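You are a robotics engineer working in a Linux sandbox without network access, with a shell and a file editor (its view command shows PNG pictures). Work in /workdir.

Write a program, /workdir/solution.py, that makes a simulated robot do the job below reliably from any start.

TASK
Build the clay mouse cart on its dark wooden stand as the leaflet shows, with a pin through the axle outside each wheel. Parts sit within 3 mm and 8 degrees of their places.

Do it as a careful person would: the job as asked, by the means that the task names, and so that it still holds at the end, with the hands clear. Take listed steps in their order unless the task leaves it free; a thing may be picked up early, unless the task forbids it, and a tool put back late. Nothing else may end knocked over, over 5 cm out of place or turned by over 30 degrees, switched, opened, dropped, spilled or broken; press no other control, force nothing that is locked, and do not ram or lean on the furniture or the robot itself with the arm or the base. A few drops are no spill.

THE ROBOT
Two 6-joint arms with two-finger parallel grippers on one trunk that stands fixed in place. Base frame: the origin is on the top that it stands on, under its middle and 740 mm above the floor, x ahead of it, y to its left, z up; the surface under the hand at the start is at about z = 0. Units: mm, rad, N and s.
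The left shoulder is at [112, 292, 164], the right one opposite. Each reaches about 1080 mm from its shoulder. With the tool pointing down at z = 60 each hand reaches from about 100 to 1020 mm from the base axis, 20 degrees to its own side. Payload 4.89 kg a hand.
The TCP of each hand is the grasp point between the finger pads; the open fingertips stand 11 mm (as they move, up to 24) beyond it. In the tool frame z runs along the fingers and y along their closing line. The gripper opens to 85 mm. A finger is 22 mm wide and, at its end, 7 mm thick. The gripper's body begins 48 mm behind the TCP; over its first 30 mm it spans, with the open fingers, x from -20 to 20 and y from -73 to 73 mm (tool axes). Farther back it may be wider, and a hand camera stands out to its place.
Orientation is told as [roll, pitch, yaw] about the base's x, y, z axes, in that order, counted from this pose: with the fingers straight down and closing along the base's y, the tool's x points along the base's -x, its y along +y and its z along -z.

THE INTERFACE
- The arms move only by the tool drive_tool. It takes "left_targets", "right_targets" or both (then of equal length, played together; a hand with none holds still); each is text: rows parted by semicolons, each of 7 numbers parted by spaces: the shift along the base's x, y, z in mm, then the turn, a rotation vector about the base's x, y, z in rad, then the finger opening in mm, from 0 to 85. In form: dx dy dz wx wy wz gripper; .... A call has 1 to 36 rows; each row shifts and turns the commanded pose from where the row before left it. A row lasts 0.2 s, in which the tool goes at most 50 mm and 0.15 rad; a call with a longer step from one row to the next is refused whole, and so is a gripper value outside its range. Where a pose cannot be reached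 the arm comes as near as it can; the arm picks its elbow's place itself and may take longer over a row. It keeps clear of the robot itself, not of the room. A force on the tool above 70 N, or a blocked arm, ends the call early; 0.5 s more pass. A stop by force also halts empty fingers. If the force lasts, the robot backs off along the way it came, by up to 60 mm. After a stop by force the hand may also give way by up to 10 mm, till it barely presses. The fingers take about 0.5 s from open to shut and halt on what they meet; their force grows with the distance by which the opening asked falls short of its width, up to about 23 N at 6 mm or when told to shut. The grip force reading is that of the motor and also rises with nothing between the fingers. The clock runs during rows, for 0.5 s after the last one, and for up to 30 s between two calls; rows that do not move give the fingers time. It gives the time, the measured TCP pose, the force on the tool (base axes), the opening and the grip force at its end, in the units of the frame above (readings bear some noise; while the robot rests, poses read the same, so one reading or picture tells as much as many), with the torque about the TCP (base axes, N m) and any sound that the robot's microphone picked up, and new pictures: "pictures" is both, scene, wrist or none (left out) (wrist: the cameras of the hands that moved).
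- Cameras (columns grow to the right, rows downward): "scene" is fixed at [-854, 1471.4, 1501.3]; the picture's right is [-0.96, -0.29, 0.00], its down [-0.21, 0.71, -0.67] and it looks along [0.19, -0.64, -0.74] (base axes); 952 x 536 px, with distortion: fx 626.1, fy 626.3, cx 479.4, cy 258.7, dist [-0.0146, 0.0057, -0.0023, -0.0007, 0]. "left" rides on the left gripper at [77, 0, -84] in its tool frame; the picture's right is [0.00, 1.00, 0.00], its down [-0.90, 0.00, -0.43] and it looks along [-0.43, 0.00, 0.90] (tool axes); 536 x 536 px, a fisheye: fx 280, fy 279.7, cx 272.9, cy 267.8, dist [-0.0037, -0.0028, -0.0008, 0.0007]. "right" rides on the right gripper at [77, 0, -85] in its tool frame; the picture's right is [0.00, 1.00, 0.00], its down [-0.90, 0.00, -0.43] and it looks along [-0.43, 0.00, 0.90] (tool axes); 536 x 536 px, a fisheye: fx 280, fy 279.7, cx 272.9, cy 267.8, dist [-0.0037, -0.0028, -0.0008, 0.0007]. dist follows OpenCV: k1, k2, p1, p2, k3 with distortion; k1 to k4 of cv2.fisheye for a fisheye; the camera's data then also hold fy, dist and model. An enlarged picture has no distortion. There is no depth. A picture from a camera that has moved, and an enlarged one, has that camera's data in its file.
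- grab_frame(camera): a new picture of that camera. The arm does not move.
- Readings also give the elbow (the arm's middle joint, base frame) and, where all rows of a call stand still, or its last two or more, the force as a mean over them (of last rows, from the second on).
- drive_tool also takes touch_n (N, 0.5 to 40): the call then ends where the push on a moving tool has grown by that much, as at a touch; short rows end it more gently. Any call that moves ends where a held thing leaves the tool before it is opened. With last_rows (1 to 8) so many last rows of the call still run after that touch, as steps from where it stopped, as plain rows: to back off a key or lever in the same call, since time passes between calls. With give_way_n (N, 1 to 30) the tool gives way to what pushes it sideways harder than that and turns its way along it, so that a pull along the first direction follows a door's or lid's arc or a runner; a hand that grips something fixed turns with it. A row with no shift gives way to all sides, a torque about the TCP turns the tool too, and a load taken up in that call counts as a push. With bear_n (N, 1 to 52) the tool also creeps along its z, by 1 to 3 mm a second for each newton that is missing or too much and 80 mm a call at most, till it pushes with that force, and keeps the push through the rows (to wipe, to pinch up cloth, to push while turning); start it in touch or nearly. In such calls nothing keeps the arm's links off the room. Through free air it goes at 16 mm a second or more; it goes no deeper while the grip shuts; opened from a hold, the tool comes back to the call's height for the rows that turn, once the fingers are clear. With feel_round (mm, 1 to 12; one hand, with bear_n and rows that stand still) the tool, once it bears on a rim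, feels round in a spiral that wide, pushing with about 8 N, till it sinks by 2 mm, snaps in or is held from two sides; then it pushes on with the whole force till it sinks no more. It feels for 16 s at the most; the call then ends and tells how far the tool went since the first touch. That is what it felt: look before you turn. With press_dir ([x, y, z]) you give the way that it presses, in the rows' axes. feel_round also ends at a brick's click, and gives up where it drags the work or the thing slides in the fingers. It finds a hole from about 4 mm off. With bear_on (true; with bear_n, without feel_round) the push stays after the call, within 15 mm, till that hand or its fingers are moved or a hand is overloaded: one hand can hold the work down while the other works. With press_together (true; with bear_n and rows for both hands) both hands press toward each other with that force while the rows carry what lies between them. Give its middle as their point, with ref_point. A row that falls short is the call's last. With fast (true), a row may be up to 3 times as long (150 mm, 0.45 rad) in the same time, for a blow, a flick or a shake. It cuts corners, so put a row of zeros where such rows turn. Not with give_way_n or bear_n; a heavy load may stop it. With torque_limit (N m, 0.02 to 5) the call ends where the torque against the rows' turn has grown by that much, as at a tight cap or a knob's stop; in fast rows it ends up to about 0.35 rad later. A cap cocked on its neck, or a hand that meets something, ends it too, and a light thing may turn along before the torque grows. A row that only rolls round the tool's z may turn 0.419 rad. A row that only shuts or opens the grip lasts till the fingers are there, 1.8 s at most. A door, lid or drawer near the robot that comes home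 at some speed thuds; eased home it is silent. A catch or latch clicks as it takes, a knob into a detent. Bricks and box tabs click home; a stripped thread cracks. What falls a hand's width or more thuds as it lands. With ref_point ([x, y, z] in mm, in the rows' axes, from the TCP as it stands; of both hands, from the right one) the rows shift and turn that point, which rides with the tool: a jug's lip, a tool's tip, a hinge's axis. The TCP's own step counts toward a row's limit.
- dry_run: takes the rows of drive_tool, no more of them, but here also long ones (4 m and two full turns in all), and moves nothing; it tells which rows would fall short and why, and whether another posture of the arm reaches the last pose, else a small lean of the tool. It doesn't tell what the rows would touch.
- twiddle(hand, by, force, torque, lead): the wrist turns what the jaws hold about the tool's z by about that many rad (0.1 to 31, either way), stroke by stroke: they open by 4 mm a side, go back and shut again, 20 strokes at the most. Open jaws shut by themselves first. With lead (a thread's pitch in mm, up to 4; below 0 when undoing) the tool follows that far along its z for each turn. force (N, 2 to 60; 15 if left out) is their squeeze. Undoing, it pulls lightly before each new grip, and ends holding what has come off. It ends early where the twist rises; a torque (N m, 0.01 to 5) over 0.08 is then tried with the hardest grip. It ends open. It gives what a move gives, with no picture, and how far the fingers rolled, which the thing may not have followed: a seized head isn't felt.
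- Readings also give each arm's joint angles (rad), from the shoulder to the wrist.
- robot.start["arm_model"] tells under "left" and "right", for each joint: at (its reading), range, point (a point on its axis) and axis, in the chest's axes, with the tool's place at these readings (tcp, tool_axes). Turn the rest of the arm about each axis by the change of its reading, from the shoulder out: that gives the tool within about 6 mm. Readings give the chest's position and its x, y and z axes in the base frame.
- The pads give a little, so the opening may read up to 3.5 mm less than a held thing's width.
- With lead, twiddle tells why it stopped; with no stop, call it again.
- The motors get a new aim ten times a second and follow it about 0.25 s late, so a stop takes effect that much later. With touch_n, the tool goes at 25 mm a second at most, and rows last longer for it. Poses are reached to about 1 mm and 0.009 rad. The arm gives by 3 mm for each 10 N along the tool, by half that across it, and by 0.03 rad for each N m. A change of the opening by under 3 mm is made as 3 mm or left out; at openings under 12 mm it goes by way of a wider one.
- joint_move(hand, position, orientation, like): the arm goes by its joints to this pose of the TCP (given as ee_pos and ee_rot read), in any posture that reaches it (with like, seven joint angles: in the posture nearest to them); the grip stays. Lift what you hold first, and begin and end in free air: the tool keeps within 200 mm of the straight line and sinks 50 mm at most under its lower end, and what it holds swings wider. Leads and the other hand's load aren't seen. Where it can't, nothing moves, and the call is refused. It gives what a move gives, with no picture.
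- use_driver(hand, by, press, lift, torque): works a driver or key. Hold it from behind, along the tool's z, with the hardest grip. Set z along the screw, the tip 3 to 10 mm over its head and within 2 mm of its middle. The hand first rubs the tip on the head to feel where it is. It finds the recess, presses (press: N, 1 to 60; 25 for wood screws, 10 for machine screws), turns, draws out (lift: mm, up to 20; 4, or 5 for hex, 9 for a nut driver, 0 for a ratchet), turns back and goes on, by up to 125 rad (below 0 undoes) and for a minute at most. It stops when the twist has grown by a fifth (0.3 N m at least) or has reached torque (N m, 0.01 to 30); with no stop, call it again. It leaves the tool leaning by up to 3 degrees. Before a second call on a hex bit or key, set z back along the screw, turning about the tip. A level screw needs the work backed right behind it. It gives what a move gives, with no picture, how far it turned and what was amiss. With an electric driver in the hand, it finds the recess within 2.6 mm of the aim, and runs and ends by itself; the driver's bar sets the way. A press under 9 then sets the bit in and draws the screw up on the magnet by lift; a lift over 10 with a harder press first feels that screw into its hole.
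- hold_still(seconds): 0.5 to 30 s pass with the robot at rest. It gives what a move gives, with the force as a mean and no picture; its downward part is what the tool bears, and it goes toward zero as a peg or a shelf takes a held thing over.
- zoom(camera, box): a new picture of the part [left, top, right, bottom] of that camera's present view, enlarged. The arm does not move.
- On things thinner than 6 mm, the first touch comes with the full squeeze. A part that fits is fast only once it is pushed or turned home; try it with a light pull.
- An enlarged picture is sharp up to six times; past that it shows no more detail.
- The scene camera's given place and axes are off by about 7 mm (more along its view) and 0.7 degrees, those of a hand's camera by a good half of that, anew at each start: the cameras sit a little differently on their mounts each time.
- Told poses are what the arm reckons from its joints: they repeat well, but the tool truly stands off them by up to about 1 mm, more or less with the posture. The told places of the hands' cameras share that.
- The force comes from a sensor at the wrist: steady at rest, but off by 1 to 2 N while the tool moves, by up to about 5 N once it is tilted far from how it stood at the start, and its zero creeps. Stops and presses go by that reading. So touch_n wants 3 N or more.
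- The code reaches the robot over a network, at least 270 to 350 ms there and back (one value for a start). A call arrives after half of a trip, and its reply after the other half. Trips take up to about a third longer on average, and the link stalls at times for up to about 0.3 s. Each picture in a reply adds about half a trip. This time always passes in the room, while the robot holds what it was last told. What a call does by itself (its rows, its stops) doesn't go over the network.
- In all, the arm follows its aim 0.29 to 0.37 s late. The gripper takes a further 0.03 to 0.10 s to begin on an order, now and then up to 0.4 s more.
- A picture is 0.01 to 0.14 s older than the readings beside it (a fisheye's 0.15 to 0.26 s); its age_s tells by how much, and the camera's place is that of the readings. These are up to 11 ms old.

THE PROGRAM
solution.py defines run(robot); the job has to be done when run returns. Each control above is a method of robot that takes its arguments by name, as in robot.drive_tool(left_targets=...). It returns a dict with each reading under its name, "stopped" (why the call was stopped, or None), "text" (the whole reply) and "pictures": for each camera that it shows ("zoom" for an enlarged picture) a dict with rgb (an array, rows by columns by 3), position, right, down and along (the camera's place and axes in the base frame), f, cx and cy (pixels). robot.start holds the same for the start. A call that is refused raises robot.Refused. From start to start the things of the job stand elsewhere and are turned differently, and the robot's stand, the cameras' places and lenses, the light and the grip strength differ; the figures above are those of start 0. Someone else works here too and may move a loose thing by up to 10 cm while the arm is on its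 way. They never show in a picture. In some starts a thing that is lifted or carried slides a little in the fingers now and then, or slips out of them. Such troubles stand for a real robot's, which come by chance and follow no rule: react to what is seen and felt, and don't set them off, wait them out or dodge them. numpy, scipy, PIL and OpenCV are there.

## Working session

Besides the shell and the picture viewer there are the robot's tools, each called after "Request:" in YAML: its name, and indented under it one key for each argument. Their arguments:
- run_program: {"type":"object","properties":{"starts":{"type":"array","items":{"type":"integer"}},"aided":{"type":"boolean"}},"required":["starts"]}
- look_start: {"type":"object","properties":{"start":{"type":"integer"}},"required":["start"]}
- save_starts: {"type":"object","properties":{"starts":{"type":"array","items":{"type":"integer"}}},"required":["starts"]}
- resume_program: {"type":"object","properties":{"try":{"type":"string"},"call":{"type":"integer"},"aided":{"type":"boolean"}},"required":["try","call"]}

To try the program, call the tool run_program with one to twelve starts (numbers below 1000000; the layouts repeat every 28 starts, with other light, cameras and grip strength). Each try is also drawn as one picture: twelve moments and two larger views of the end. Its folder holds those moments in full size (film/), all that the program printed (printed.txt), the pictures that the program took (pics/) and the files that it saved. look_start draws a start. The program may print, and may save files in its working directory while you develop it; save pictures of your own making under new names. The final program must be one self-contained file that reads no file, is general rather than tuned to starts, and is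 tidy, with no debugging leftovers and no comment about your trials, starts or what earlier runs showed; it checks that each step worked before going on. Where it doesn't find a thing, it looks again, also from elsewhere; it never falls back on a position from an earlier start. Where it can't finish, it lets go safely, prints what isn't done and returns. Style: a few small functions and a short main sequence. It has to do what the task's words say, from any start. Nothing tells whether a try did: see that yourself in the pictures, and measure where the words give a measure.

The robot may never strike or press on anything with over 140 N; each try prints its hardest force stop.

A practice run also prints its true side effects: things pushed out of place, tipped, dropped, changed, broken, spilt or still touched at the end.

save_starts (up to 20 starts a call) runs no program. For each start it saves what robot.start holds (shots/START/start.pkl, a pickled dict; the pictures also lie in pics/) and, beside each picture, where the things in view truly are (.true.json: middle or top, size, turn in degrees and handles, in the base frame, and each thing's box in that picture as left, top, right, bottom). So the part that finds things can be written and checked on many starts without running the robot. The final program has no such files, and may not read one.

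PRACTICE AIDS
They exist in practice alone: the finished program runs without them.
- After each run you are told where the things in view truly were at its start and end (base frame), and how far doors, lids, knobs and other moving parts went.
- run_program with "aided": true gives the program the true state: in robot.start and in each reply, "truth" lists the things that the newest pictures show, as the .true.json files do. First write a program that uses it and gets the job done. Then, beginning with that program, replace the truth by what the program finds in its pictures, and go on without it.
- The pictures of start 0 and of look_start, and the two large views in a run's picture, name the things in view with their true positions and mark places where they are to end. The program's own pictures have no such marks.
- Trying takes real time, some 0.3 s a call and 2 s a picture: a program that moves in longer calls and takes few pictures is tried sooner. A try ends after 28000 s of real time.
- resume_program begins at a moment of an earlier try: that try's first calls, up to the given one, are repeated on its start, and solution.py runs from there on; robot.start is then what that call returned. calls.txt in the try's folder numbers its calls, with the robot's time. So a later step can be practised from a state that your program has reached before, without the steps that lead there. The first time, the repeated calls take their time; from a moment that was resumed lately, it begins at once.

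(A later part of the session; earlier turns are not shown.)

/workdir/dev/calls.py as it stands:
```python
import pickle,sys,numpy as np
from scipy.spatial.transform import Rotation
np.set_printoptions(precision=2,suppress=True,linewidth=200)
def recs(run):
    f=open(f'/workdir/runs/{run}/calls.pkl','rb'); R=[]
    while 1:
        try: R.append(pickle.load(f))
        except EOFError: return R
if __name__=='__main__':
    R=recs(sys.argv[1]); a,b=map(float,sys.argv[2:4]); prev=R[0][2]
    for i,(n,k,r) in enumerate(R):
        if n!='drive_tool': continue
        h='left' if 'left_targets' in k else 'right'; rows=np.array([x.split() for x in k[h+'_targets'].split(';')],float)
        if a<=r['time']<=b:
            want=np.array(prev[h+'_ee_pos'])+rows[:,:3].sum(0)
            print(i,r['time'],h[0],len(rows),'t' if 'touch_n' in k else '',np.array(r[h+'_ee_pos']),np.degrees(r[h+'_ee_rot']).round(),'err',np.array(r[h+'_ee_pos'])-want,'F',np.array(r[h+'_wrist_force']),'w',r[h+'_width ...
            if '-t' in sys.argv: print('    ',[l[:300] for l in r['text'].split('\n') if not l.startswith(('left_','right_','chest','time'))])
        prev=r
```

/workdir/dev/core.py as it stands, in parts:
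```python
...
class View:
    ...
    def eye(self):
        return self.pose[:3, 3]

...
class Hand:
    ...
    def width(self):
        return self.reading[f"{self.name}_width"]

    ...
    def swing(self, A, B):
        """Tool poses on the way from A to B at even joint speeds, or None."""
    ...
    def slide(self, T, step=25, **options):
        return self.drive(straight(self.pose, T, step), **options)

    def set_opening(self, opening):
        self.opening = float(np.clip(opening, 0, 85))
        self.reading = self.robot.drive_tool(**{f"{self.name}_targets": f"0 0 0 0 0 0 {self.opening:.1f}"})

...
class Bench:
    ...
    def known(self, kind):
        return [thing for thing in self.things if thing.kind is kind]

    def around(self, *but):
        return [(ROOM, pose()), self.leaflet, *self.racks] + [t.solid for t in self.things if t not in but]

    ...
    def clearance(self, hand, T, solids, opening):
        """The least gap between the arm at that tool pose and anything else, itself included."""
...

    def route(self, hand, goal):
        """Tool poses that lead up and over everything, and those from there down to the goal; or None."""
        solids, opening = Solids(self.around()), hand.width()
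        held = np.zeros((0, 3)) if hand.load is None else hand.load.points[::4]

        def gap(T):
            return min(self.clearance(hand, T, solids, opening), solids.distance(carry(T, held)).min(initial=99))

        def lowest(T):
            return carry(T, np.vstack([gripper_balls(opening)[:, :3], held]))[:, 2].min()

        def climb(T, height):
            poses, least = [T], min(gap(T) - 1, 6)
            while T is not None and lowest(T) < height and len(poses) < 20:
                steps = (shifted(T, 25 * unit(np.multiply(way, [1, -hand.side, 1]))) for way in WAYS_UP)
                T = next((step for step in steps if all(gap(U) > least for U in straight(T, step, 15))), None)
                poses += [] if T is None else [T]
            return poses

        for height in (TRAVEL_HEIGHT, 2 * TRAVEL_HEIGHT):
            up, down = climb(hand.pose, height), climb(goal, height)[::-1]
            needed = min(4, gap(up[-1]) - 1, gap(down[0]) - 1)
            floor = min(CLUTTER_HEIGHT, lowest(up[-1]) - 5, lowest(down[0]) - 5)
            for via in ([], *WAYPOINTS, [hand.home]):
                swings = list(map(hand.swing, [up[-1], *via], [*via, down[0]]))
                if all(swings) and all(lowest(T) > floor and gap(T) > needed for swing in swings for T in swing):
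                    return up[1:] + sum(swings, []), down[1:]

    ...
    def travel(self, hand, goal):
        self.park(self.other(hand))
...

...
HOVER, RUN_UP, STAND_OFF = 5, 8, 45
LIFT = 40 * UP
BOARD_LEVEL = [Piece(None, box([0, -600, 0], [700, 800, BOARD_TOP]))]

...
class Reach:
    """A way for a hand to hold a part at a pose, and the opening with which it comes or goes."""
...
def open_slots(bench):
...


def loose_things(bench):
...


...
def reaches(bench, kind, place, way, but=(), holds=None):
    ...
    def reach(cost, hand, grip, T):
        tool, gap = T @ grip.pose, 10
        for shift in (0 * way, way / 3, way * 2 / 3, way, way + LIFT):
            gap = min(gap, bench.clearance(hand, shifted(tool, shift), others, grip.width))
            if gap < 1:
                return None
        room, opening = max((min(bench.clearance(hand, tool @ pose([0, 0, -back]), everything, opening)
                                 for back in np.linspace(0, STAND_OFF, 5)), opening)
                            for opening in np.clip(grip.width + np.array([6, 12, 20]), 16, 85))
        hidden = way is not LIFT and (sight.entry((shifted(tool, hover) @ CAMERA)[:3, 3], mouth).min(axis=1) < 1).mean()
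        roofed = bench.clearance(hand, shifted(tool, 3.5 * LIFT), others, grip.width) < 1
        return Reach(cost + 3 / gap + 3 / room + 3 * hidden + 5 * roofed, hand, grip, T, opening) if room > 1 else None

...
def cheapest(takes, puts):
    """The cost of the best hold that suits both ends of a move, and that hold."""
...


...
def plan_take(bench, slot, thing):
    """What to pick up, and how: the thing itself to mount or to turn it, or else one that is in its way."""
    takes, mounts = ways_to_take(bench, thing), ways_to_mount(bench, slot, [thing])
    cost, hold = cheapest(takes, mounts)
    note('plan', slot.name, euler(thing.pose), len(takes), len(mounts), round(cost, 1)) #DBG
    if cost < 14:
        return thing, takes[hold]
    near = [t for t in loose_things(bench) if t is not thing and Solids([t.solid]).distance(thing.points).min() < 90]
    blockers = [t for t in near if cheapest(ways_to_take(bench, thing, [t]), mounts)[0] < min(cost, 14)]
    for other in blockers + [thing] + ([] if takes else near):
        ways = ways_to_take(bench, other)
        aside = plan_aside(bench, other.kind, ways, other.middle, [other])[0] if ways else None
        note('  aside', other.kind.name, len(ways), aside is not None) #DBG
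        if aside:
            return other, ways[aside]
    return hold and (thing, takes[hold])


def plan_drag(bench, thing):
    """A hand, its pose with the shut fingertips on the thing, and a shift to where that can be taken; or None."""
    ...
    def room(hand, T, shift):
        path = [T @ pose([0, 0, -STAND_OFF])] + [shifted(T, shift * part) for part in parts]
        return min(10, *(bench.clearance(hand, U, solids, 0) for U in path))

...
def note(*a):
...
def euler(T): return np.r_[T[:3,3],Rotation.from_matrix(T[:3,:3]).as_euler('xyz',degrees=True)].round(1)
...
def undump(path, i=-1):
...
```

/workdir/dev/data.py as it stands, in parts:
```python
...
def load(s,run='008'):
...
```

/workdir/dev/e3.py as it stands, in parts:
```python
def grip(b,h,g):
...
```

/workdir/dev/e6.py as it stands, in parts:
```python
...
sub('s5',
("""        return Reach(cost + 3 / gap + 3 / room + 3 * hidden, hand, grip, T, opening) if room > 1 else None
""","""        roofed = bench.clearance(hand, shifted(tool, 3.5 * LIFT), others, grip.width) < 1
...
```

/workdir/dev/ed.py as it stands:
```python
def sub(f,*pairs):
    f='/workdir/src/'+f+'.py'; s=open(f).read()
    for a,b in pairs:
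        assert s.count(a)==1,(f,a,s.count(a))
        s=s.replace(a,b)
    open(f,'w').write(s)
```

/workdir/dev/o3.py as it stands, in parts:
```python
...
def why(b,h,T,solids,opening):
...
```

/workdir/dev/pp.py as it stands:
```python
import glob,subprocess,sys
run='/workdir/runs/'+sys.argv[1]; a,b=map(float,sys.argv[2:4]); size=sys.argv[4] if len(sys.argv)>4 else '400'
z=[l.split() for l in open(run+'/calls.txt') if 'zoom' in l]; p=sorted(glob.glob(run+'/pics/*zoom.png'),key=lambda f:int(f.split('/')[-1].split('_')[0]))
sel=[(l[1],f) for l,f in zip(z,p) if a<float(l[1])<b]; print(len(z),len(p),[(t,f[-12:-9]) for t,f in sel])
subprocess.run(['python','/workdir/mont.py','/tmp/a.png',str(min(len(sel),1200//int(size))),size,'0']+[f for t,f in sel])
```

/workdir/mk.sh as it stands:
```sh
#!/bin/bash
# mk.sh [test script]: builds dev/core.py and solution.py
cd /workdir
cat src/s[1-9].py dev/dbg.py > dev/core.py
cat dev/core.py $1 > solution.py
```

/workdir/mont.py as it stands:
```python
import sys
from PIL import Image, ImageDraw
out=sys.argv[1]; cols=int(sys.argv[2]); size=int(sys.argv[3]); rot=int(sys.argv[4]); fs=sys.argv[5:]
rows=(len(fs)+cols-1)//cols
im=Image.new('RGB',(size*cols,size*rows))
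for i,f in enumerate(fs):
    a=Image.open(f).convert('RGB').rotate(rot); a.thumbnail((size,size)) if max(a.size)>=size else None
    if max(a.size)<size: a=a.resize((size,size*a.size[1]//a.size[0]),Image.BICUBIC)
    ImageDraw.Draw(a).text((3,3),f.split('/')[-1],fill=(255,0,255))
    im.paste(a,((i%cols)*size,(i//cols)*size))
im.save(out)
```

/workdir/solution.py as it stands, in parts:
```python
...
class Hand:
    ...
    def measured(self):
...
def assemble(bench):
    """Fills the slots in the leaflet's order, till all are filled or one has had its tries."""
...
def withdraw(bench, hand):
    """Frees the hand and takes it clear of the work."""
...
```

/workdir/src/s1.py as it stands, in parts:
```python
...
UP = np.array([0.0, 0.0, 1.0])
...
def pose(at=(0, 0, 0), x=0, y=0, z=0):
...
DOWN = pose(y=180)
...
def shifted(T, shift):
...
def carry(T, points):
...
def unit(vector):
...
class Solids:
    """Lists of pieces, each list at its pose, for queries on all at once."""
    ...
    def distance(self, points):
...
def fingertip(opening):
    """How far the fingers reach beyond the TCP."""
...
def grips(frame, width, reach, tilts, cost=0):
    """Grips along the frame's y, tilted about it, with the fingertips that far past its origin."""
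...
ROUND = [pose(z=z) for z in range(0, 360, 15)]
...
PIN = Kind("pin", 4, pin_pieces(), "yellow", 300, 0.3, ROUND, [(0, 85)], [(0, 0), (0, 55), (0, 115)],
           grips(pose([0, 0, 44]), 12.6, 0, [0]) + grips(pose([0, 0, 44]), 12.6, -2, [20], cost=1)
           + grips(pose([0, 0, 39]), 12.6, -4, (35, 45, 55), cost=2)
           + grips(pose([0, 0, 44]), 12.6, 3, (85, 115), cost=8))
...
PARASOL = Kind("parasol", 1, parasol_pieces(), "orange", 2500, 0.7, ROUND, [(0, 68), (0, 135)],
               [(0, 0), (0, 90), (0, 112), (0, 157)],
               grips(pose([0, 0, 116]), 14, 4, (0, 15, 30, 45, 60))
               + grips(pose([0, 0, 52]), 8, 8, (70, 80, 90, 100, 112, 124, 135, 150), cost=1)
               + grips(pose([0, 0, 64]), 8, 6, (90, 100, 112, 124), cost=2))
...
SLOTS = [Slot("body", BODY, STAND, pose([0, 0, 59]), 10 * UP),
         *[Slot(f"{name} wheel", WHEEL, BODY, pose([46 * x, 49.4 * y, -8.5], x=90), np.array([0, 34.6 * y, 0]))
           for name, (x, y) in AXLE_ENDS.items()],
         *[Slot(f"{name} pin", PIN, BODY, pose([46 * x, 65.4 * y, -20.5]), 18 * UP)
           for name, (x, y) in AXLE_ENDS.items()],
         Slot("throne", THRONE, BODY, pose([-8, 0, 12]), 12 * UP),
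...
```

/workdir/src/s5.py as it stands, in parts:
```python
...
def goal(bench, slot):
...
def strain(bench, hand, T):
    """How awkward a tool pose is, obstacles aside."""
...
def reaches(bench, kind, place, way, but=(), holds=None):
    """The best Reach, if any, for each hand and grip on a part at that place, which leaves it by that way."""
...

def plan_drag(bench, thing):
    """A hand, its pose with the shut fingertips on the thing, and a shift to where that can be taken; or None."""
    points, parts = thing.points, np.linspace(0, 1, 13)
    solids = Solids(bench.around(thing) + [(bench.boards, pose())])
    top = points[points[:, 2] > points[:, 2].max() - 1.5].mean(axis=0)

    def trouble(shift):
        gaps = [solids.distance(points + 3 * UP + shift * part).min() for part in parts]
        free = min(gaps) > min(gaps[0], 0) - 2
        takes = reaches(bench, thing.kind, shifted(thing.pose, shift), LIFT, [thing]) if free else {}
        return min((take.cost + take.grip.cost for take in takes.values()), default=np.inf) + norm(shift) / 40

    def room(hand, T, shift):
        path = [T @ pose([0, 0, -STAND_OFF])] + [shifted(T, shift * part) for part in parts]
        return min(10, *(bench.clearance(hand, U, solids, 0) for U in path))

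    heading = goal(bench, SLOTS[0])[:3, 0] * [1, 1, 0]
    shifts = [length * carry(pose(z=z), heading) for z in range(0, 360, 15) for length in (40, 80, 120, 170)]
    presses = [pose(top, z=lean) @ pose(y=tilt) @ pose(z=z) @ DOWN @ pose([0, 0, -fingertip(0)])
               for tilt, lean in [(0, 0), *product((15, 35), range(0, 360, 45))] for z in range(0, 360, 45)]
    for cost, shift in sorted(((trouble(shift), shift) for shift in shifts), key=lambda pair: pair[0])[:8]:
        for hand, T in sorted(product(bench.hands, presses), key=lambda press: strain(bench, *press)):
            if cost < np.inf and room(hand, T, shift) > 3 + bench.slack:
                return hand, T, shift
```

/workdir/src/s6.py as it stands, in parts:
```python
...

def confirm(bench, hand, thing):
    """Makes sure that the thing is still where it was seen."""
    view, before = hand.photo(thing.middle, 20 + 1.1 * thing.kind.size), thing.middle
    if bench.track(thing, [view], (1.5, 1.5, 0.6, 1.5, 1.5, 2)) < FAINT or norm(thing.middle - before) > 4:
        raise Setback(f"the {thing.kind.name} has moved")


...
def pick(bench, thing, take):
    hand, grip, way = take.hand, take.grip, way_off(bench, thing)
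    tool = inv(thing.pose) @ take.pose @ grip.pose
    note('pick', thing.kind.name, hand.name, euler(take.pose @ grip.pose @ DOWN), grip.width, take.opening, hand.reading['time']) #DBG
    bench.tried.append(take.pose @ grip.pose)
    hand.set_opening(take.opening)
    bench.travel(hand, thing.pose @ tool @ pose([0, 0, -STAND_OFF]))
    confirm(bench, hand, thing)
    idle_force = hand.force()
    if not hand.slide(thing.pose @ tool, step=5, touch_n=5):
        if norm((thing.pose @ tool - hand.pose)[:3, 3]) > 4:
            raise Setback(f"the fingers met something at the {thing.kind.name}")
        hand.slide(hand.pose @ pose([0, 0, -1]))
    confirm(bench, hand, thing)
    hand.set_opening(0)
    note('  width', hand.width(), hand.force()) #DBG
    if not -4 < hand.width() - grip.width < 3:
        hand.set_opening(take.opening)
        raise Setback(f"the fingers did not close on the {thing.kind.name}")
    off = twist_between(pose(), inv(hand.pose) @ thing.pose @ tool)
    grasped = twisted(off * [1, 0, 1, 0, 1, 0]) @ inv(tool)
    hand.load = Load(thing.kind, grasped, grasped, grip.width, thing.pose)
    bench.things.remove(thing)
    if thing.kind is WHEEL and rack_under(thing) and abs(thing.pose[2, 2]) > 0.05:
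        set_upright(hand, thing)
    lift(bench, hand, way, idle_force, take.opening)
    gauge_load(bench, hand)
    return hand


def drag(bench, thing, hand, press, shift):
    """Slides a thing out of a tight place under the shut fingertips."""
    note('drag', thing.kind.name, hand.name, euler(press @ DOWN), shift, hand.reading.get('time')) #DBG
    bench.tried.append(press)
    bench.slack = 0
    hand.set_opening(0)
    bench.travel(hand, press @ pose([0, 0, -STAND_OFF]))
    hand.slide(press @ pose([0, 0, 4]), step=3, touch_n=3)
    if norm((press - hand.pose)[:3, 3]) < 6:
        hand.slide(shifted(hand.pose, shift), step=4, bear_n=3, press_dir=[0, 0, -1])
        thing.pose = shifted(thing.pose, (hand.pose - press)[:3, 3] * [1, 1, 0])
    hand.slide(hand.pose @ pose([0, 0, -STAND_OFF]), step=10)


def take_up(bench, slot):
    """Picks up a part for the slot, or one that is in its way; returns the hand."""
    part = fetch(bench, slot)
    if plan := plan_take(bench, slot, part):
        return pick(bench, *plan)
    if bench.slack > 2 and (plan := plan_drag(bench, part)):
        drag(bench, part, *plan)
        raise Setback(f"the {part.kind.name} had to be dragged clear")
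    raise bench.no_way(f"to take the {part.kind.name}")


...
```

```bash
cd /workdir/dev; export OMP_NUM_THREADS=1 OPENBLAS_NUM_THREADS=1; cat > e7.py <<'E'
from ed import sub
sub('s1',("""        self.planes = np.unique(hull.equations.round(3), axis=0)
""","""        bounds = np.r_[np.c_[np.eye(3), -hull.max_bound], np.c_[-np.eye(3), hull.min_bound]]
        self.planes = np.unique(np.r_[hull.equations, bounds].round(3), axis=0)
"""))
sub('s5',("room(hand, T, shift) > 3 + bench.slack","room(hand, T, shift) > 2 + bench.slack"))
E
python e7.py; cd ..; ./mk.sh; cd dev; cat > o11.py <<'E'
from o3 import *
import time
b=undump('../runs/013_start54/dumps.pkl',3); pin=[t for t in loose_things(b) if t.kind is PIN][0]
for sl in (0,3):
    b.slack=sl; print(sl,plan_take(b,open_slots(b)[0],pin))
t=time.time(); h,T,s=plan_drag(b,pin); print(time.time()-t,h.name,euler(T@DOWN),s)
b=undump('../runs/013_start21/dumps.pkl',2); b.tried=[]; th,take=plan_take(b,SLOTS[-1],b.known(PARASOL)[0]); print(take.hand.name,take.cost,euler(take.pose@take.grip.pose@DOWN))
E
python o11.py; sed -n 335,352p ../runs/013_start54/calls.txt | tr '\n' ';'; python calls.py 013_start54 680 712 | cut -c1-100
```

```text
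    plan front right pin [347.1  53.8   2.5  34.7  84.3  33.3] 0 18 inf
      aside pin 0 False
0 None
    plan front right pin [347.1  53.8   2.5  34.7  84.3  33.3] 0 20 inf
      aside pin 0 False
3 None
3.363358974456787 left [399.6  47.5  35.6  10.7  10.5   1. ] [39.96  1.68  0.  ]
    plan parasol [ 372.1 -290.     2.8   66.1   29.8 -102.2] 36 30 4.3
left 2.1583392694422736 [ 254.3 -283.7   60.6   27.8   19.7 -159.2]
335 679.3 s drive_tool;336 679.6 s zoom;337 681.2 s drive_tool;338 683.4 s drive_tool;339 687.3 s drive_tool;340 688.9 s drive_tool;341 689.1 s zoom;342 691.4 s drive_tool;343 691.7 s zoom;344 693.9 s drive_tool;345 694.2 s zoom;346 698.7 s drive_tool;347 699.0 s zoom;348 701.8 s drive_tool;349 704.0 s drive_tool;350 704.2 s zoom;351 707.2 s drive_tool;352 709.4 s drive_tool;337 681.2 l 1  [375.2 218.2 108.3] [ -1.   0. -88.] err [0. 0. 0.] F [-0.6  0.4  0.7] w 32.7  
338 683.4 l 6  [375.  218.3 153.1] [ -1.   0. -88.] err [-0.59  0.11 -0.2 ] F [-0.9  0.1  0.9] w 32.
339 687.3 l 14  [320.5 105.5 231.6] [ 6. -2.  0.] err [ 0.65 -0.21 -0.24] F [0.1 0.3 0.8] w 32.4  
340 688.9 l 1  [320.5 105.6 231.5] [ 6. -2.  0.] err [ 0.   0.1 -0.1] F [0.2 0.5 0.9] w 85.3  
342 691.4 l 5  [468.9 106.8 208.7] [ 6. 19.  2.] err [-0.08 -0.23 -0.28] F [-1.4  0.8  0.6] w 85.3  
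344 693.9 l 5  [395.2 235.9 220.6] [-12.   8.  -2.] err [-0.16  0.35  0.39] F [-1.5 -0.4  0.8] w 85.
346 698.7 l 8  [366.8  11.6 148.9] [ 6. -2.  1.] err [-0.72 -0.4  -0.3 ] F [-0.9  0.6  0.8] w 85.3  
348 701.8 l 8  [490.4  58.6 158.8] [12. 11. 47.] err [ 0.65  0.68 -0.09] F [-1.5 -0.6  0.4] w 85.3  
349 704.0 l 2 t [489.3  57.6 134.8] [12. 11. 47.] err [-0.46 -0.33  0.74] F [-0.7 -0.3  1.5] w 85.3 
351 707.2 l 9  [439.8 133.8 162. ] [-12.   8.  -2.] err [ 1.05 -0.05 -0.41] F [-1.  -0.3  0.5] w 85.
352 709.4 l 2 t [437.9 134.1 137.4] [-12.   9.  -2.] err [-0.87  0.23 -0.09] F [-1.2  0.1  1.2] w 85
```

```bash
cd /workdir/dev; export OMP_NUM_THREADS=1 OPENBLAS_NUM_THREADS=1; cat > o11.py <<'E'
from o3 import *
b=undump('../runs/013_start21/dumps.pkl',2); b.tried=[]; th,take=plan_take(b,SLOTS[-1],b.known(PARASOL)[0]); h=take.hand; s=Solids(b.around())
G=take.pose@take.grip.pose@pose([0,0,-45]); print(euler(h.pose@DOWN),euler(G@DOWN),b.route(h,G) is not None)
for z in range(0,260,40): print(z,why(b,h,shifted(G,z*UP),s,34))
for T in h.swing(shifted(G,75*UP),h.home)[:12]: print(euler(T@DOWN)[:3],why(b,h,T,s,34))
E
python o11.py | cut -c1-190
```

```text
    plan parasol [ 372.1 -290.     2.8   66.1   29.8 -102.2] 36 30 4.3
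[400.3 620.2 330.5  -0.1  -0.    0.1] [ 234.4 -268.8   98.1   27.8   19.7 -159.2] False
0 14.1 ball ('arm', np.int64(28)) at [  98.47 -106.1   251.74   46.  ] self 173 other 8 q [-1.24  0.56  1.77  2.84  1.89 -1.7 ]
40 14.1 ball ('arm', np.int64(28)) at [  98.47 -106.1   291.74   46.  ] self 177 other 17 q [-1.24  0.5   1.75  2.75  1.89 -1.7 ]
80 14.1 ball ('arm', np.int64(28)) at [  98.47 -106.1   331.74   46.  ] self 181 other 37 q [-1.24  0.44  1.71  2.65  1.89 -1.7 ]
120 14.1 ball ('arm', np.int64(28)) at [  98.47 -106.1   371.74   46.  ] self 185 other 20 q [-1.24  0.4   1.66  2.56  1.89 -1.7 ]
160 14.1 ball ('arm', np.int64(28)) at [  98.47 -106.1   411.74   46.  ] self 188 other 7 q [-1.24  0.36  1.61  2.47  1.89 -1.7 ]
200 14.1 ball ('arm', np.int64(28)) at [  98.47 -106.1   451.74   46.  ] self 190 other 4 q [-1.24  0.32  1.54  2.37  1.89 -1.7 ]
240 14.1 ball ('arm', np.int64(28)) at [  98.47 -106.1   491.74   46.  ] self 192 other 11 q [-1.24  0.3   1.47  2.27  1.89 -1.7 ]
[ 273.6 -250.9  179.4] 38.3 ball ('arm', np.int64(28)) at [130.35 -98.2  336.71  46.  ] self 182 other 23 q [-1.18  0.43  1.72  2.63  1.88 -1.68]
[ 311.1 -230.5  185.7] 69.3 ball ('arm', np.int64(28)) at [161.29 -88.22 346.55  46.  ] self 184 other 12 q [-1.11  0.41  1.72  2.6   1.87 -1.65]
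[ 346.8 -207.9  191.9] 99.1 ball ('arm', np.int64(28)) at [191.15 -76.25 356.27  46.  ] self 185 other 2 q [-1.05  0.38  1.73  2.57  1.86 -1.63]
[ 380.4 -183.1  198. ] 105.8 ball ('arm', np.int64(15)) at [ 18.3  211.79 561.54  60.  ] self 186 other -10 q [-0.98  0.36  1.73  2.53  1.85 -1.6 ]
[ 412.  -156.5  204. ] 106.0 ball ('arm', np.int64(5)) at [-49.78 336.38 164.    52.  ] self 188 other -10 q [-0.92  0.34  1.74  2.5   1.84 -1.58]
[ 441.3 -128.1  209.9] 106.0 ball ('arm', np.int64(5)) at [-44.19 329.51 164.    52.  ] self 189 other -6 q [-0.86  0.32  1.74  2.47  1.83 -1.55]
[468.2 -98.2 215.7] 106.0 ball ('arm', np.int64(5)) at [-38.17 323.01 164.    52.  ] self 190 other 8 q [-0.79  0.29  1.74  2.43  1.82 -1.53]
[492.8 -67.  221.5] 106.0 ball ('arm', np.int64(5)) at [-31.74 316.91 164.    52.  ] self 191 other 30 q [-0.73  0.27  1.75  2.4   1.81 -1.5 ]
[514.8 -34.6 227.1] 106.0 ball ('arm', np.int64(5)) at [-24.93 311.23 164.    52.  ] self 192 other 56 q [-0.66  0.25  1.75  2.37  1.8  -1.48]
[534.4  -1.3 232.7] 106.0 ball ('arm', np.int64(5)) at [-17.78 306.01 164.    52.  ] self 193 other 86 q [-0.6   0.23  1.76  2.33  1.79 -1.45]
[551.3  32.7 238.1] 99.3 ball [ 7.5  20.2  19.84  3.5 ] at [578.82  32.99 228.06   3.5 ] self 194 other 119 q [-0.53  0.2   1.76  2.3   1.78 -1.43]
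[565.7  67.3 243.5] 90.6 ball [ 7.5  20.2  19.84  3.5 ] at [592.92  69.76 232.93   3.5 ] self 195 other 152 q [-0.47  0.18  1.77  2.27  1.77 -1.4 ]
```

```bash
cd /workdir/dev; export OMP_NUM_THREADS=1 OPENBLAS_NUM_THREADS=1; cat > e8.py <<'E'
from ed import sub
sub('s5',
("""        roofed = bench.clearance(hand, shifted(tool, 3.5 * LIFT), others, grip.width) < 1
        return Reach(cost + 3 / gap + 3 / room + 3 * hidden + 5 * roofed, hand""","""        return Reach(cost + 3 / gap + 3 / room + 3 * hidden, hand"""),
("""    cost, hold = cheapest(takes, mounts)
    note(""","""    cost, hold = cheapest(takes, mounts)
    while hold and not bench.route(hold[0], takes[hold].pose @ hold[1].pose @ BACK_OFF):
        del takes[hold]
        cost, hold = cheapest(takes, mounts)
    note("""),
("LIFT = 40 * UP\n","LIFT, BACK_OFF = 40 * UP, pose([0, 0, -STAND_OFF])\n"),
("[T @ pose([0, 0, -STAND_OFF])]","[T @ BACK_OFF]"))
s=open('/workdir/src/s6.py').read().replace("pose([0, 0, -STAND_OFF])","BACK_OFF"); open('/workdir/src/s6.py','w').write(s)
sub('s4',("""    def route(self, hand, goal):""","""    def route(self, hand, goal, opening=None):"""),
("Solids(self.around()), hand.width()","Solids(self.around()), opening or hand.width()"))
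sub('s5',("hold[1].pose @ BACK_OFF):","hold[1].pose @ BACK_OFF, takes[hold].opening):"))
E
python e8.py; cd ..; ./mk.sh; cd dev; cat > o11.py <<'E'
from o3 import *
import time
b=undump('../runs/013_start21/dumps.pkl',2); b.tried=[]; t=time.time(); th,take=plan_take(b,SLOTS[-1],b.known(PARASOL)[0]); print(time.time()-t,take.hand.name,take.cost,euler(take.pose@take.grip.pose@DOWN))
E
python o11.py | cut -c1-190; sed -n 128,141p ../runs/013_start57/calls.txt | tr '\n' ';'; grep -n -E ' 26[0-9]\.' ../runs/013_start57/calls.txt | tr '\n' ';'
```

```text
    plan parasol [ 372.1 -290.     2.8   66.1   29.8 -102.2] 34 30 7.7
15.11936902999878 right 3.876330082538672 [ 257.1 -275.4   55.9   52.6   -3.2 -154.7]
128 313.0 s drive_tool;129 313.3 s zoom;130 316.0 s drive_tool;131 316.3 s zoom;132 333.9 s drive_tool;133 338.5 s drive_tool;134 343.9 s drive_tool;135 344.3 s zoom;136 348.5 s drive_tool;137 349.9 s drive_tool;138 352.1 s drive_tool;139 354.9 s drive_tool;140 356.5 s drive_tool;141 356.8 s zoom;104:104 260.3 s drive_tool;105:105 260.6 s zoom;106:106 263.6 s drive_tool;107:107 268.9 s drive_tool;108:108 269.2 s zoom;
```

```bash
cd /workdir; cat > dev/res.sh <<'E'
#!/bin/bash
# res.sh RUN DUMP: builds a practice solution.py that goes on from a saved state
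cat > /workdir/dev/res_tail.py <<F
def _run(robot):
    bench = undump('/workdir/runs/$1/dumps.pkl', $2)
    bench.robot = robot
    for hand in bench.hands:
        hand.robot, hand.reading = robot, robot.hold_still(seconds=0.5)
        hand.pose = hand.measured()
        if hand.load: hand.load.tries = 0
    assemble(bench)
    for hand in bench.hands: withdraw(bench, hand)
    note('END', [slot.name for slot in open_slots(bench)])
F
/workdir/mk.sh dev/res_tail.py
E
chmod +x dev/res.sh; dev/res.sh 013_start54 1; sed -n 352,355p runs/013_start54/calls.txt; grep -n -E ' 21[5-6]\.' runs/013_start57/calls.txt
```

```text
352 709.4 s drive_tool
353 709.7 s zoom
354 715.3 s drive_tool
355 717.3 s drive_tool
90:90 215.8 s drive_tool
91:91 216.1 s zoom
```

Request:
resume_program:
  try: "013_start54"
  call: 353

```text
start 54: the program ran to its end; ended at 1031 s after 141 calls; force stops 0; side effects: none; picture: runs/014_start54/film.png
truly, at the start (base frame, mm): wooden cart stand middle [333.0, 149.0, 35.0], turned -87.0 degrees; cart body middle [227.0, 462.0, 48.0], turned 25.0 degrees; green wheel middle [341.0, 313.0, 41.0], turned 177.0 degrees; yellow pin middle [433.0, 357.0, 42.0], turned -93.0 degrees; green wheel middle [362.0, 2.0, 41.0], turned 178.0 degrees; yellow pin middle [451.0, 4.0, 42.0], turned -92.0 degrees; green wheel middle [236.0, 319.0, 41.0], turned 177.0 degrees; yellow pin middle [429.0, 302.0, 42.0], turned -93.0 degrees; green wheel middle [257.0, 6.0, 41.0], turned 178.0 degrees; yellow pin middle [449.0, -51.0, 42.0], turned -92.0 degrees; red throne middle [275.0, -109.0, 38.0], turned -124.0 degrees; orange parasol middle [303.0, -52.0, 58.0], turned 30.0 degrees; cart body board middle [327.0, 424.0, 16.0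], turned -93.0 degrees; leaflet middle [619.0, 206.0, 133.0], turned -93.0 degrees; parasol board middle [338.0, -67.0, 17.0], turned -92.0 degrees; cloth middle [326.0, 752.0, 26.0], its own corners [[323.0, 753.0, 1.0], [283.0, 845.0, 10.0], [275.0, 702.0, 16.0], [271.0, 649.0, 1.0]], 20% lying open
truly, at the end (base frame, mm): wooden cart stand middle [332.0, 150.0, 35.0], turned -88.0 degrees; cart body middle [319.0, 149.0, 80.0], turned -87.0 degrees; green wheel middle [376.0, 200.0, 52.0], turned 3.0 degrees; yellow pin middle [376.0, 218.0, 69.0], turned -141.0 degrees; green wheel middle [380.0, 102.0, 52.0], turned 3.0 degrees; yellow pin middle [380.0, 87.0, 69.0], turned 62.0 degrees; green wheel middle [284.0, 198.0, 52.0], turned 3.0 degrees; yellow pin middle [290.0, 82.0, 69.0], turned -148.0 degrees; green wheel middle [288.0, 98.0, 52.0], turned 3.0 degrees; yellow pin middle [372.0, 52.0, 5.0], turned 108.0 degrees; red throne middle [275.0, -109.0, 38.0], turned -124.0 degrees; orange parasol middle [303.0, -52.0, 58.0], turned 30.0 degrees; cloth middle [326.0, 752.0, 26.0], its own corners [[323.0, 753.0, 1.0], [283.0, 845.0, 10.0], [275.0, 702.0, 16.0], [271.0, 649.0, 1.0]], 20% lying open; leaflet middle [515.0, -594.0, 513.0], turned -180.0 degrees; parasol board middle [338.0, -67.0, 17.0], turned -92.0 degrees; cart body board middle [327.0, 424.0, 16.0], turned -93.0 degrees
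```

```bash
cd /workdir/dev; export OMP_NUM_THREADS=1 OPENBLAS_NUM_THREADS=1; grep -v -E 'track [wsb]|rival' ../runs/014_start54/log.txt | grep -E '^(drag|pick|SET|plan|aside|END)' | cut -c1-130; python calls.py 014_start54 700 1031 | awk '$5=="t" || $4>=1' | grep -A4 -B1 'w 0' | head -24 | cut -c1-170
```

```text
plan front right pin [346.9  53.8   2.3  24.9  84.6  23.4] 0 18 inf
SETBACK there is no way to take the pin [0, ('None', 711.1), ('None', 725.4)]
plan front right pin [347.1  54.    2.2  44.1  83.2  42.8] 0 18 inf
SETBACK there is no way to take the pin [1, ('None', 711.1), ('None', 743.0)]
plan front right pin [347.2  53.8   2.3  48.5  82.7  47.3] 0 20 inf
drag pin left [399.6  47.3  35.5  10.7  10.5   1. ] [79.93  3.37  0.  ] 760.6
SETBACK the pin had to be dragged clear [2, ('None', 711.1), ('None', 787.1)]
plan front right pin [345.   51.6   1.9  38.6  84.   39. ] 0 18 inf
SETBACK there is no way to take the pin [3, ('None', 711.1), ('None', 822.5)]
plan front right pin [344.9  51.5   2.   44.7  83.2  45.1] 0 18 inf
SETBACK there is no way to take the pin [4, ('None', 711.1), ('None', 839.9)]
plan front right pin [345.   51.6   1.8  50.   82.5  50.4] 0 20 inf
drag pin left [397.4  46.5  35.1  10.7  10.5   1. ] [79.93  3.37  0.  ] 857.1
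SETBACK the pin had to be dragged clear [5, ('None', 711.1), ('None', 886.2)]
plan front right pin [344.1  51.3   2.1  23.9  85.   24.5] 0 18 inf
SETBACK there is no way to take the pin [6, ('None', 711.1), ('None', 921.7)]
plan front right pin [344.1  51.3   2.2  -0.1  85.4   0.3] 0 18 inf
SETBACK there is no way to take the pin [7, ('None', 711.1), ('None', 939.0)]
plan front right pin [344.1  51.3   2.5  45.   83.5  45.8] 0 20 inf
drag pin left [396.6  46.6  35.6  10.7  10.5   1. ] [79.93  3.37  0.  ] 956.4
SETBACK the pin had to be dragged clear [8, ('None', 711.1), ('None', 985.4)]
plan front right pin [343.8  51.    2.3  49.1  82.8  50.6] 0 18 inf
SETBACK there is no way to take the pin [9, ('None', 711.1), ('None', 1020.8)]
END ['front right pin', 'throne', 'parasol']
27 760.6 l 2 t [438.9 134.  137.8] [-12.   9.  -2.] err [ 0.18 -0.04  0.16] F [-1.  -0.7  1.7] w 85.3  
29 768.2 l 1  [438.9 134.  137.8] [-12.   8.  -2.] err [0. 0. 0.] F [-1.4 -0.6  1.7] w 0.0  
30 770.2 l 5  [407.1  38.8 178.8] [11. 10.  1.] err [-0.55 -0.34 -0.18] F [-0.5  0.6  1.6] w 0.0  
31 775.4 l 5 t [408.1  39.3  79. ] [11. 11.  1.] err [ 0.26  0.22 -0.01] F [-0.8  0.5  1.6] w 0.0  
32 779.7 l 18 t [400.1  46.7  36.5] [11. 11.  1.] err [ 1.23 -1.34  4.82] F [-1.1  0.   3.1] w 0.0 stopped in row 18 
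33 784.9 l 21  [480.7  50.5  31.1] [11. 11.  1.] err [ 0.67  0.43 -5.4 ] F [-0.7  0.6  1.4] w 0.0  
34 787.1 l 6  [488.9  42.6  75.1] [11. 10.  1.] err [-0.09  0.4   0.56] F [-0.6  0.8  1. ] w 0.0  
35 789.2 l 6  [497.   34.1 118.2] [11. 11.  1.] err [-0.1  -0.2  -0.36] F [-1.1  0.3  1.2] w 0.0  
36 791.3 l 5  [448.1  15.6 175. ] [ 6. -2.  0.] err [-0.8  0.3  0.8] F [0.4 1.  1.2] w 0.0  
37 793.5 l 2 t [449.3  15.2 148.9] [ 6. -2.  0.] err [ 0.4 -0.1 -0.3] F [0.  0.7 1.6] w 0.0  
38 795.2 l 1  [449.3  15.2 148.8] [ 6. -2.  0.] err [ 0.   0.  -0.1] F [-0.1  0.6  1.6] w 85.3  
40 799.3 l 13  [525.3 -47.7 156.3] [-11.  14. -92.] err [-0.28 -0.5   0.37] F [-0.8  0.6  0.6] w 85.3  
41 801.5 l 2 t [526.2 -47.7 131. ] [-11.  14. -92.] err [ 0.66 -0.21 -0.09] F [-1.1  0.6  1.3] w 85.3  
43 806.8 l 19  [519.1 139.3 162.6] [-12.   8.  -1.] err [-0.54  1.15 -0.31] F [-0.7 -0.6  1.1] w 85.3  
--
70 857.1 l 2 t [436.3 131.9 137.8] [-12.   8.  -2.] err [-0.26 -0.51  0.31] F [-1.6  0.   0.8] w 85.3  
72 867.3 l 1  [436.3 131.9 137.8] [-12.   8.  -2.] err [0. 0. 0.] F [-1.8  0.   1.6] w 0.0  
73 869.3 l 5  [406.1  38.7 179.1] [10. 10.  1.] err [0.34 0.69 0.42] F [-1.3  1.4  1.1] w 0.0  
74 874.5 l 5 t [406.2  37.8  78. ] [10. 11.  1.] err [ 0.54 -0.45 -0.56] F [-0.7  0.5  1. ] w 0.0  
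75 878.8 l 18 t [396.9  46.9  37. ] [11. 11.  1.] err [ 0.2  -0.32  5.77] F [-0.6  0.2  2.2] w 0.0 stopped in row 17 
76 884.0 l 21  [477.1  50.6  31.8] [11. 11.  1.] err [ 0.27  0.33 -5.2 ] F [-1.6  1.1  1.3] w 0.0  
77 886.2 l 6  [485.5  42.2  75.5] [11. 11.  1.] err [ 0.14 -0.03  0.26] F [-1.   0.9  1.1] w 0.0  
78 888.4 l 6  [493.1  33.7 118.7] [11. 11.  1.] err [-0.66 -0.13 -0.24] F [-0.6  0.5  0.5] w 0.0  
79 890.4 l 5  [445.8  15.1 174.2] [ 6. -2.  1.] err [0.54 0.25 0.45] F [0.4 0.7 1.1] w 0.0  
```

```bash
cd /workdir/dev; export OMP_NUM_THREADS=1 OPENBLAS_NUM_THREADS=1; cat > e9.py <<'E'
from ed import sub
import re
s=open('/workdir/src/s5.py').read(); s=s[:s.index('def plan_drag')]+'''def plan_shove(bench, thing):
    """A hand, its pose with shut fingers behind the thing, and a shift to where that can be taken; or None."""
    points, parts = thing.points, np.linspace(0, 1, 13)
    solids = Solids(bench.around(thing) + [(bench.boards, pose())])

    def trouble(shift):
        gaps = [solids.distance(points + 3 * UP + shift * part).min() for part in parts]
        free = min(gaps) > min(gaps[0], 0) - 2
        takes = reaches(bench, thing.kind, shifted(thing.pose, shift), LIFT, [thing]) if free else {}
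        return min((take.cost + take.grip.cost for take in takes.values()), default=np.inf) + norm(shift) / 40

    def pushers(shift):
        along = unit(shift)
        behind = thing.middle + (((points - thing.middle) @ along).min() - 16) * along
        frame = pose([*behind[:2], points[:, 2].min() + 4], z=np.degrees(np.arctan2(along[1], along[0])))
        for aside, x, y, z in product((0, 3, -3, 6, -6), (0, 10, -10), (0, -20), (0, 90, 180, 270)):
            yield frame @ pose([0, aside, 0], x, y) @ pose(z=z) @ DOWN @ pose([0, 0, -fingertip(0)])

    def room(hand, T, shift):
        path = [T @ BACK_OFF] + [shifted(T, shift * part) for part in parts]
        return min(bench.clearance(hand, U, solids, 0) for U in path)

    heading = goal(bench, SLOTS[0])[:3, 0] * [1, 1, 0]
    shifts = [length * carry(pose(z=z), heading) for z in range(0, 360, 15) for length in (40, 80, 120, 170)]
    for cost, shift in sorted(((trouble(shift), shift) for shift in shifts), key=lambda pair: pair[0])[:6]:
        stroke = shift + 15 * unit(shift)
        ways = [(hand, T, stroke) for hand, T in product(bench.hands, pushers(shift)) if cost < np.inf]
        ways = [(strain(bench, *way[:2]) + 3 / gap, way) for way in ways if (gap := room(*way)) > 0.5]
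        if ways:
            return min(ways, key=lambda pair: pair[0])[1]
'''
open('/workdir/src/s5.py','w').write(s)
s=open('/workdir/src/s6.py').read(); a,b=s.index('def drag('),s.index('def take_up')
s=s[:a]+'''def shove(bench, thing, hand, start, stroke):
    """Pushes a thing out of a tight place with the shut fingertips."""
    note('shove', thing.kind.name, hand.name, euler(start @ DOWN), stroke, hand.reading.get('time')) #DBG
    bench.tried.append(start)
    hand.set_opening(0)
    bench.travel(hand, start @ BACK_OFF)
    confirm(bench, hand, thing)
    if hand.slide(start, step=5, touch_n=4):
        hand.slide(shifted(start, stroke), step=4, touch_n=5)
        thing.pose = shifted(thing.pose, (hand.pose - start)[:3, 3] * [1, 1, 0])
    hand.slide(hand.pose @ BACK_OFF, step=10)


'''+s[b:]
s=s.replace('plan_drag','plan_shove').replace('drag(bench, part','shove(bench, part').replace('dragged clear','pushed clear').replace("    confirm(bench, hand, thing)\n    if hand.slide(start","    if hand.slide(start")
open('/workdir/src/s6.py','w').write(s)
E
python e9.py; cd ..; ./mk.sh; cd dev; cat > o11.py <<'E'
from o3 import *
import time
b=undump('../runs/013_start54/dumps.pkl',3); pin=[t for t in loose_things(b) if t.kind is PIN][0]; b.slack=3
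t=time.time(); h,T,s=plan_shove(b,pin); print(time.time()-t,h.name,euler(T@DOWN),s)
E
python o11.py
```

```text
6.543089866638184 left [331.2  54.2  27.9   0.   -0.   92.4] [54.95  2.31  0.  ]
```

```bash
cd /workdir; dev/res.sh 013_start54 1; echo ok
```

```text
ok
```

Request:
resume_program:
  try: "013_start54"
  call: 353

```text
start 54: the program ran to its end; ended at 1152 s after 159 calls; force stops 0; side effects: none; picture: runs/015_start54/film.png
truly, at the start (base frame, mm): wooden cart stand middle [333.0, 149.0, 35.0], turned -87.0 degrees; cart body middle [227.0, 462.0, 48.0], turned 25.0 degrees; green wheel middle [341.0, 313.0, 41.0], turned 177.0 degrees; yellow pin middle [433.0, 357.0, 42.0], turned -93.0 degrees; green wheel middle [362.0, 2.0, 41.0], turned 178.0 degrees; yellow pin middle [451.0, 4.0, 42.0], turned -92.0 degrees; green wheel middle [236.0, 319.0, 41.0], turned 177.0 degrees; yellow pin middle [429.0, 302.0, 42.0], turned -93.0 degrees; green wheel middle [257.0, 6.0, 41.0], turned 178.0 degrees; yellow pin middle [449.0, -51.0, 42.0], turned -92.0 degrees; red throne middle [275.0, -109.0, 38.0], turned -124.0 degrees; orange parasol middle [303.0, -52.0, 58.0], turned 30.0 degrees; cart body board middle [327.0, 424.0, 16.0], turned -93.0 degrees; leaflet middle [619.0, 206.0, 133.0], turned -93.0 degrees; parasol board middle [338.0, -67.0, 17.0], turned -92.0 degrees; cloth middle [326.0, 752.0, 26.0], its own corners [[323.0, 753.0, 1.0], [283.0, 845.0, 10.0], [275.0, 702.0, 16.0], [271.0, 649.0, 1.0]], 20% lying open
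truly, at the end (base frame, mm): wooden cart stand middle [333.0, 151.0, 35.0], turned -87.0 degrees; cart body middle [319.0, 150.0, 80.0], turned -87.0 degrees; green wheel middle [376.0, 201.0, 52.0], turned 3.0 degrees; yellow pin middle [376.0, 219.0, 69.0], turned -141.0 degrees; green wheel middle [381.0, 103.0, 52.0], turned 3.0 degrees; yellow pin middle [380.0, 87.0, 69.0], turned 62.0 degrees; green wheel middle [284.0, 198.0, 52.0], turned 3.0 degrees; yellow pin middle [291.0, 83.0, 69.0], turned -148.0 degrees; green wheel middle [289.0, 98.0, 52.0], turned 3.0 degrees; yellow pin middle [486.0, 91.0, 5.0], turned -145.0 degrees; red throne middle [272.0, -108.0, 38.0], turned -123.0 degrees; orange parasol middle [298.0, -50.0, 58.0], turned 32.0 degrees; cloth middle [326.0, 752.0, 26.0], its own corners [[323.0, 753.0, 1.0], [283.0, 845.0, 10.0], [275.0, 702.0, 16.0], [271.0, 649.0, 1.0]], 20% lying open; leaflet middle [515.0, -594.0, 513.0], turned -180.0 degrees; parasol board middle [333.0, -64.0, 17.0], turned -90.0 degrees; cart body board middle [327.0, 424.0, 16.0], turned -93.0 degrees
```

```bash
cd /workdir; grep -E '^(shove|pick|SET|plan|aside|mount|END)|weight' runs/015_start54/log.txt | cut -c1-130; dev/res.sh 013_start57 0
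```

```text
plan front right pin [347.1  53.7   2.2  31.   84.   29.6] 0 18 inf
SETBACK there is no way to take the pin [0, ('None', 711.1), ('None', 725.4)]
plan front right pin [347.   53.8   2.2  42.4  83.1  41.1] 0 18 inf
SETBACK there is no way to take the pin [1, ('None', 711.1), ('None', 743.3)]
plan front right pin [347.   53.9   1.9  43.2  83.   41.8] 0 20 inf
SETBACK there is no way to take the pin [2, ('None', 711.1), ('None', 761.0)]
plan front right pin [347.1  53.8   2.3  42.5  83.3  41.1] 0 20 inf
shove pin left [331.1  54.2  27.8   0.   -0.   92.4] [54.95  2.31  0.  ] 781.0
SETBACK the pin had to be pushed clear [3, ('None', 711.1), ('None', 805.2)]
plan front right pin [346.9  53.9   2.4  45.6  83.   44.3] 0 20 inf
shove pin left [331.   54.3  27.9   0.   -0.  -87.6] [54.95  2.31  0.  ] 824.7
SETBACK the pin had to be pushed clear [4, ('None', 711.1), ('None', 849.2)]
plan front right pin [347.   53.9   2.1  41.2  83.3  39.9] 0 20 inf
shove pin left [331.   54.2  27.7   0.   -0.   92.4] [54.95  2.31  0.  ] 868.6
SETBACK the pin had to be pushed clear [5, ('None', 711.1), ('None', 892.7)]
plan front right pin [347.1  53.8   2.6  36.8  83.7  35.4] 0 20 inf
shove pin left [331.1  54.2  28.1   0.   -0.  -87.6] [54.95  2.31  0.  ] 912.1
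SETBACK the pin had to be pushed clear [6, ('None', 711.1), ('None', 937.1)]
plan front right pin [347.   53.9   2.6  50.1  82.5  48.8] 0 20 inf
shove pin left [323.   49.8  26.3 -20.3  -9.4  95.9] [54.95  2.31  0.  ] 956.8
SETBACK the pin had to be pushed clear [7, ('None', 711.1), ('None', 986.3)]
plan front right pin [381.7  56.3   2.   47.   82.8  32.6] 0 20 inf
shove pin left [365.9  53.5  27.5   0.   -0.  -87.6] [94.92  4.    0.  ] 1026.5
SETBACK the pin had to be pushed clear [8, ('None', 711.1), ('None', 1060.8)]
plan front right pin [458.7  59.9   2.4  54.8  83.2  20.9] 0 20 inf
shove pin left [496.5   7.6  27.3  -0.   -0.  -72.6] [-28.43  90.65   0.  ] 1106.7
SETBACK the pin had to be pushed clear [9, ('None', 711.1), ('None', 1144.8)]
END ['front right pin', 'throne', 'parasol']
```

```bash
cd /workdir/dev; export OMP_NUM_THREADS=1 OPENBLAS_NUM_THREADS=1; python calls.py 015_start54 781 1150 | grep ' t .*w 0.0' | cut -c1-150 | awk 'NR<=3 || NR>=9'; cat > o11.py <<'E'
from o3 import *
for i in (8,9):
  b=undump('../runs/015_start54/dumps.pkl',i); pin=[t for t in loose_things(b) if t.kind is PIN][0]; print(euler(pin.pose),pin.middle)
print([p.points[:,:2].round().tolist()[::2] for p in b.boards])
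pin.pose=pose([458.7,59.9,2.4],54.8,83.2,20.9); print(pin.middle)
s=Solids(b.around()+[(b.boards,pose())])
for g in PIN.grips[-4:]:
    T=min((pin.pose@tw@g.pose for tw in ROUND),key=lambda T:strain(b,b.left,T)); print(euler(T@DOWN),why(b,b.left,T,Solids(b.around(pin)+[(b.boards,pose())]),12.6)[:90],'|',why(b,b.left,T,s,19)[:80])
E
python o11.py; python pp.py 015_start54 1095 1108 400
```

```text
40 800.5 l 5 t [331.4  53.6  72.3] [ 0.  0. 93.] err [ 0.27 -0.59 -0.46] F [-0.3  0.3  1.3] w 0.0  
41 803.0 l 10 t [331.6  54.   42.1] [-0.  0. 92.] err [ 0.47 -0.19 14.34] F [-0.5  0.6  3.2] w 0.0 stopped in row 9  
45 813.4 l 2 t [367.8  12.1 149.6] [ 6. -2.  0.] err [0.11 0.06 0.37] F [-0.2  0.9  1.3] w 0.0  
77 901.0 l 2 t [367.5  11.8 148.9] [ 6. -2.  1.] err [-0.09 -0.29 -0.26] F [-0.5  0.7  1.8] w 0.0  
88 932.3 l 5 t [331.3  53.4  73.7] [  0.  -0. -88.] err [ 0.18 -0.84  0.58] F [-0.5  0.8  2.2] w 0.0  
89 934.9 l 11 t [331.7  54.3  42.1] [  0.  -0. -88.] err [ 0.58  0.06 13.98] F [-0.9  0.6  3. ] w 0.0 stopped in row 9  
93 945.4 l 2 t [367.5  12.4 149.3] [ 6. -2.  1.] err [-0.17  0.32 -0.32] F [-1.   0.7  1.7] w 0.0  
104 977.2 l 5 t [308.5  41.2  67.6] [-20. -10.  96.] err [ 0.29 -0.15 -0.33] F [0.5 0.9 1.8] w 0.0  
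105 980.1 l 10 t [323.1  49.4  26.7] [-20.  -9.  96.] err [ 0.07 -0.4   0.41] F [-0.6 -0.9  2. ] w 0.0  
106 984.1 l 15 t [377.7  52.6  26.7] [-20.  -9.  96.] err [-0.28  0.49  0.41] F [-0.7  0.5  2.1] w 0.0  
110 995.0 l 2 t [422.1  15.  149.5] [ 6. -2.  0.] err [-0.15  0.01 -0.04] F [-0.9  1.3  1.3] w 0.0  
129 1049.8 l 5 t [365.8  53.6  72.5] [  0.   0. -87.] err [-0.1   0.11 -0.01] F [-1.1  1.1  1.3] w 0.0  
130 1052.8 l 10 t [365.8  53.4  27.6] [  0.  -0. -88.] err [-0.1  -0.09  0.09] F [-1.3  1.1  1.1] w 0.0  
131 1058.6 l 25 t [454.6  58.   28. ] [  0.  -0. -88.] err [-6.21  0.51  0.49] F [-1.4  1.   1.2] w 0.0 stopped in row 25 
135 1069.2 l 2 t [490.3  13.  148.4] [ 6. -2.  0.] err [ 0.18  0.2  -0.57] F [-1.3  1.1  1.3] w 0.0  
154 1133.6 l 5 t [496.9   7.4  72.3] [  0.   0. -73.] err [ 0.4  -0.22 -0.05] F [-0.6  0.6  0.9] w 0.0  
155 1136.6 l 10 t [496.7   7.9  26.9] [ -0.  -0. -73.] err [ 0.2   0.28 -0.45] F [-1.2  0.4  1.3] w 0.0  
156 1142.6 l 25 t [468.5  98.8  26.7] [ -0.  -0. -73.] err [ 0.43  0.54 -0.65] F [-0.5  0.3  1.4] w 0.0  
[470.4  60.8   2.   47.   82.8  32.6] [497.4   53.8    4.31]
[430.7 151.1   2.4  54.8  83.2  20.9] [453.87 135.43   4.23]
[[[475.0, -182.0], [189.0, -168.0], [486.0, 35.0], [199.0, 50.0]], [[461.0, 259.0], [175.0, 275.0], [479.0, 564.0], [193.0, 581.0]]]
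[481.84  44.25   4.22]
[500.5  42.3  25.   24.4  -0.6 143.8] -42.5 ball [ 81.   0. -99.  24.] at [590.78  26.94 114.24  24.  ] self 206 other 260 q [-0 | -42.5 ball [ 81.   0. -99.  24.] at [590.78  26.94 114.24  24.  ] self 206 other
[494.2  33.3  26.8   5.6   1.1 -33.6] -5.9 ball [ 7.5  -9.5  20.99  3.5 ] at [483.54  31.53   5.12   3.5 ] self 196 other 132 q  | -7.6 ball [  7.5  -12.7   20.86   3.5 ] at [481.77  28.87   4.94   3.5 ] self 19
[495.8  53.9  16.1  58.5  17.9 167.1] -36.7 ball [ 81.   0. -99.  24.] at [574.32 122.54  90.17  24.  ] self 185 other 334 q [-0 | -36.7 ball [ 81.   0. -99.  24.] at [574.32 122.54  90.17  24.  ] self 185 other
[485.4  39.6  24.1   6.3 -28.8 -36.8] -36.1 ball [ 81.   0. -99.  24.] at [384.03 101.66  71.36  24.  ] self 158 other 203 q [-0 | -36.1 ball [ 81.   0. -99.  24.] at [384.03 101.66  71.36  24.  ] self 158 other
180 37 []Traceback (most recent call last):
  File "/workdir/mont.py", line 4, in <module>
    rows=(len(fs)+cols-1)//cols
         ~~~~~~~~~~~~~~~~^^~~~~
ZeroDivisionError: integer division or modulo by zero
```

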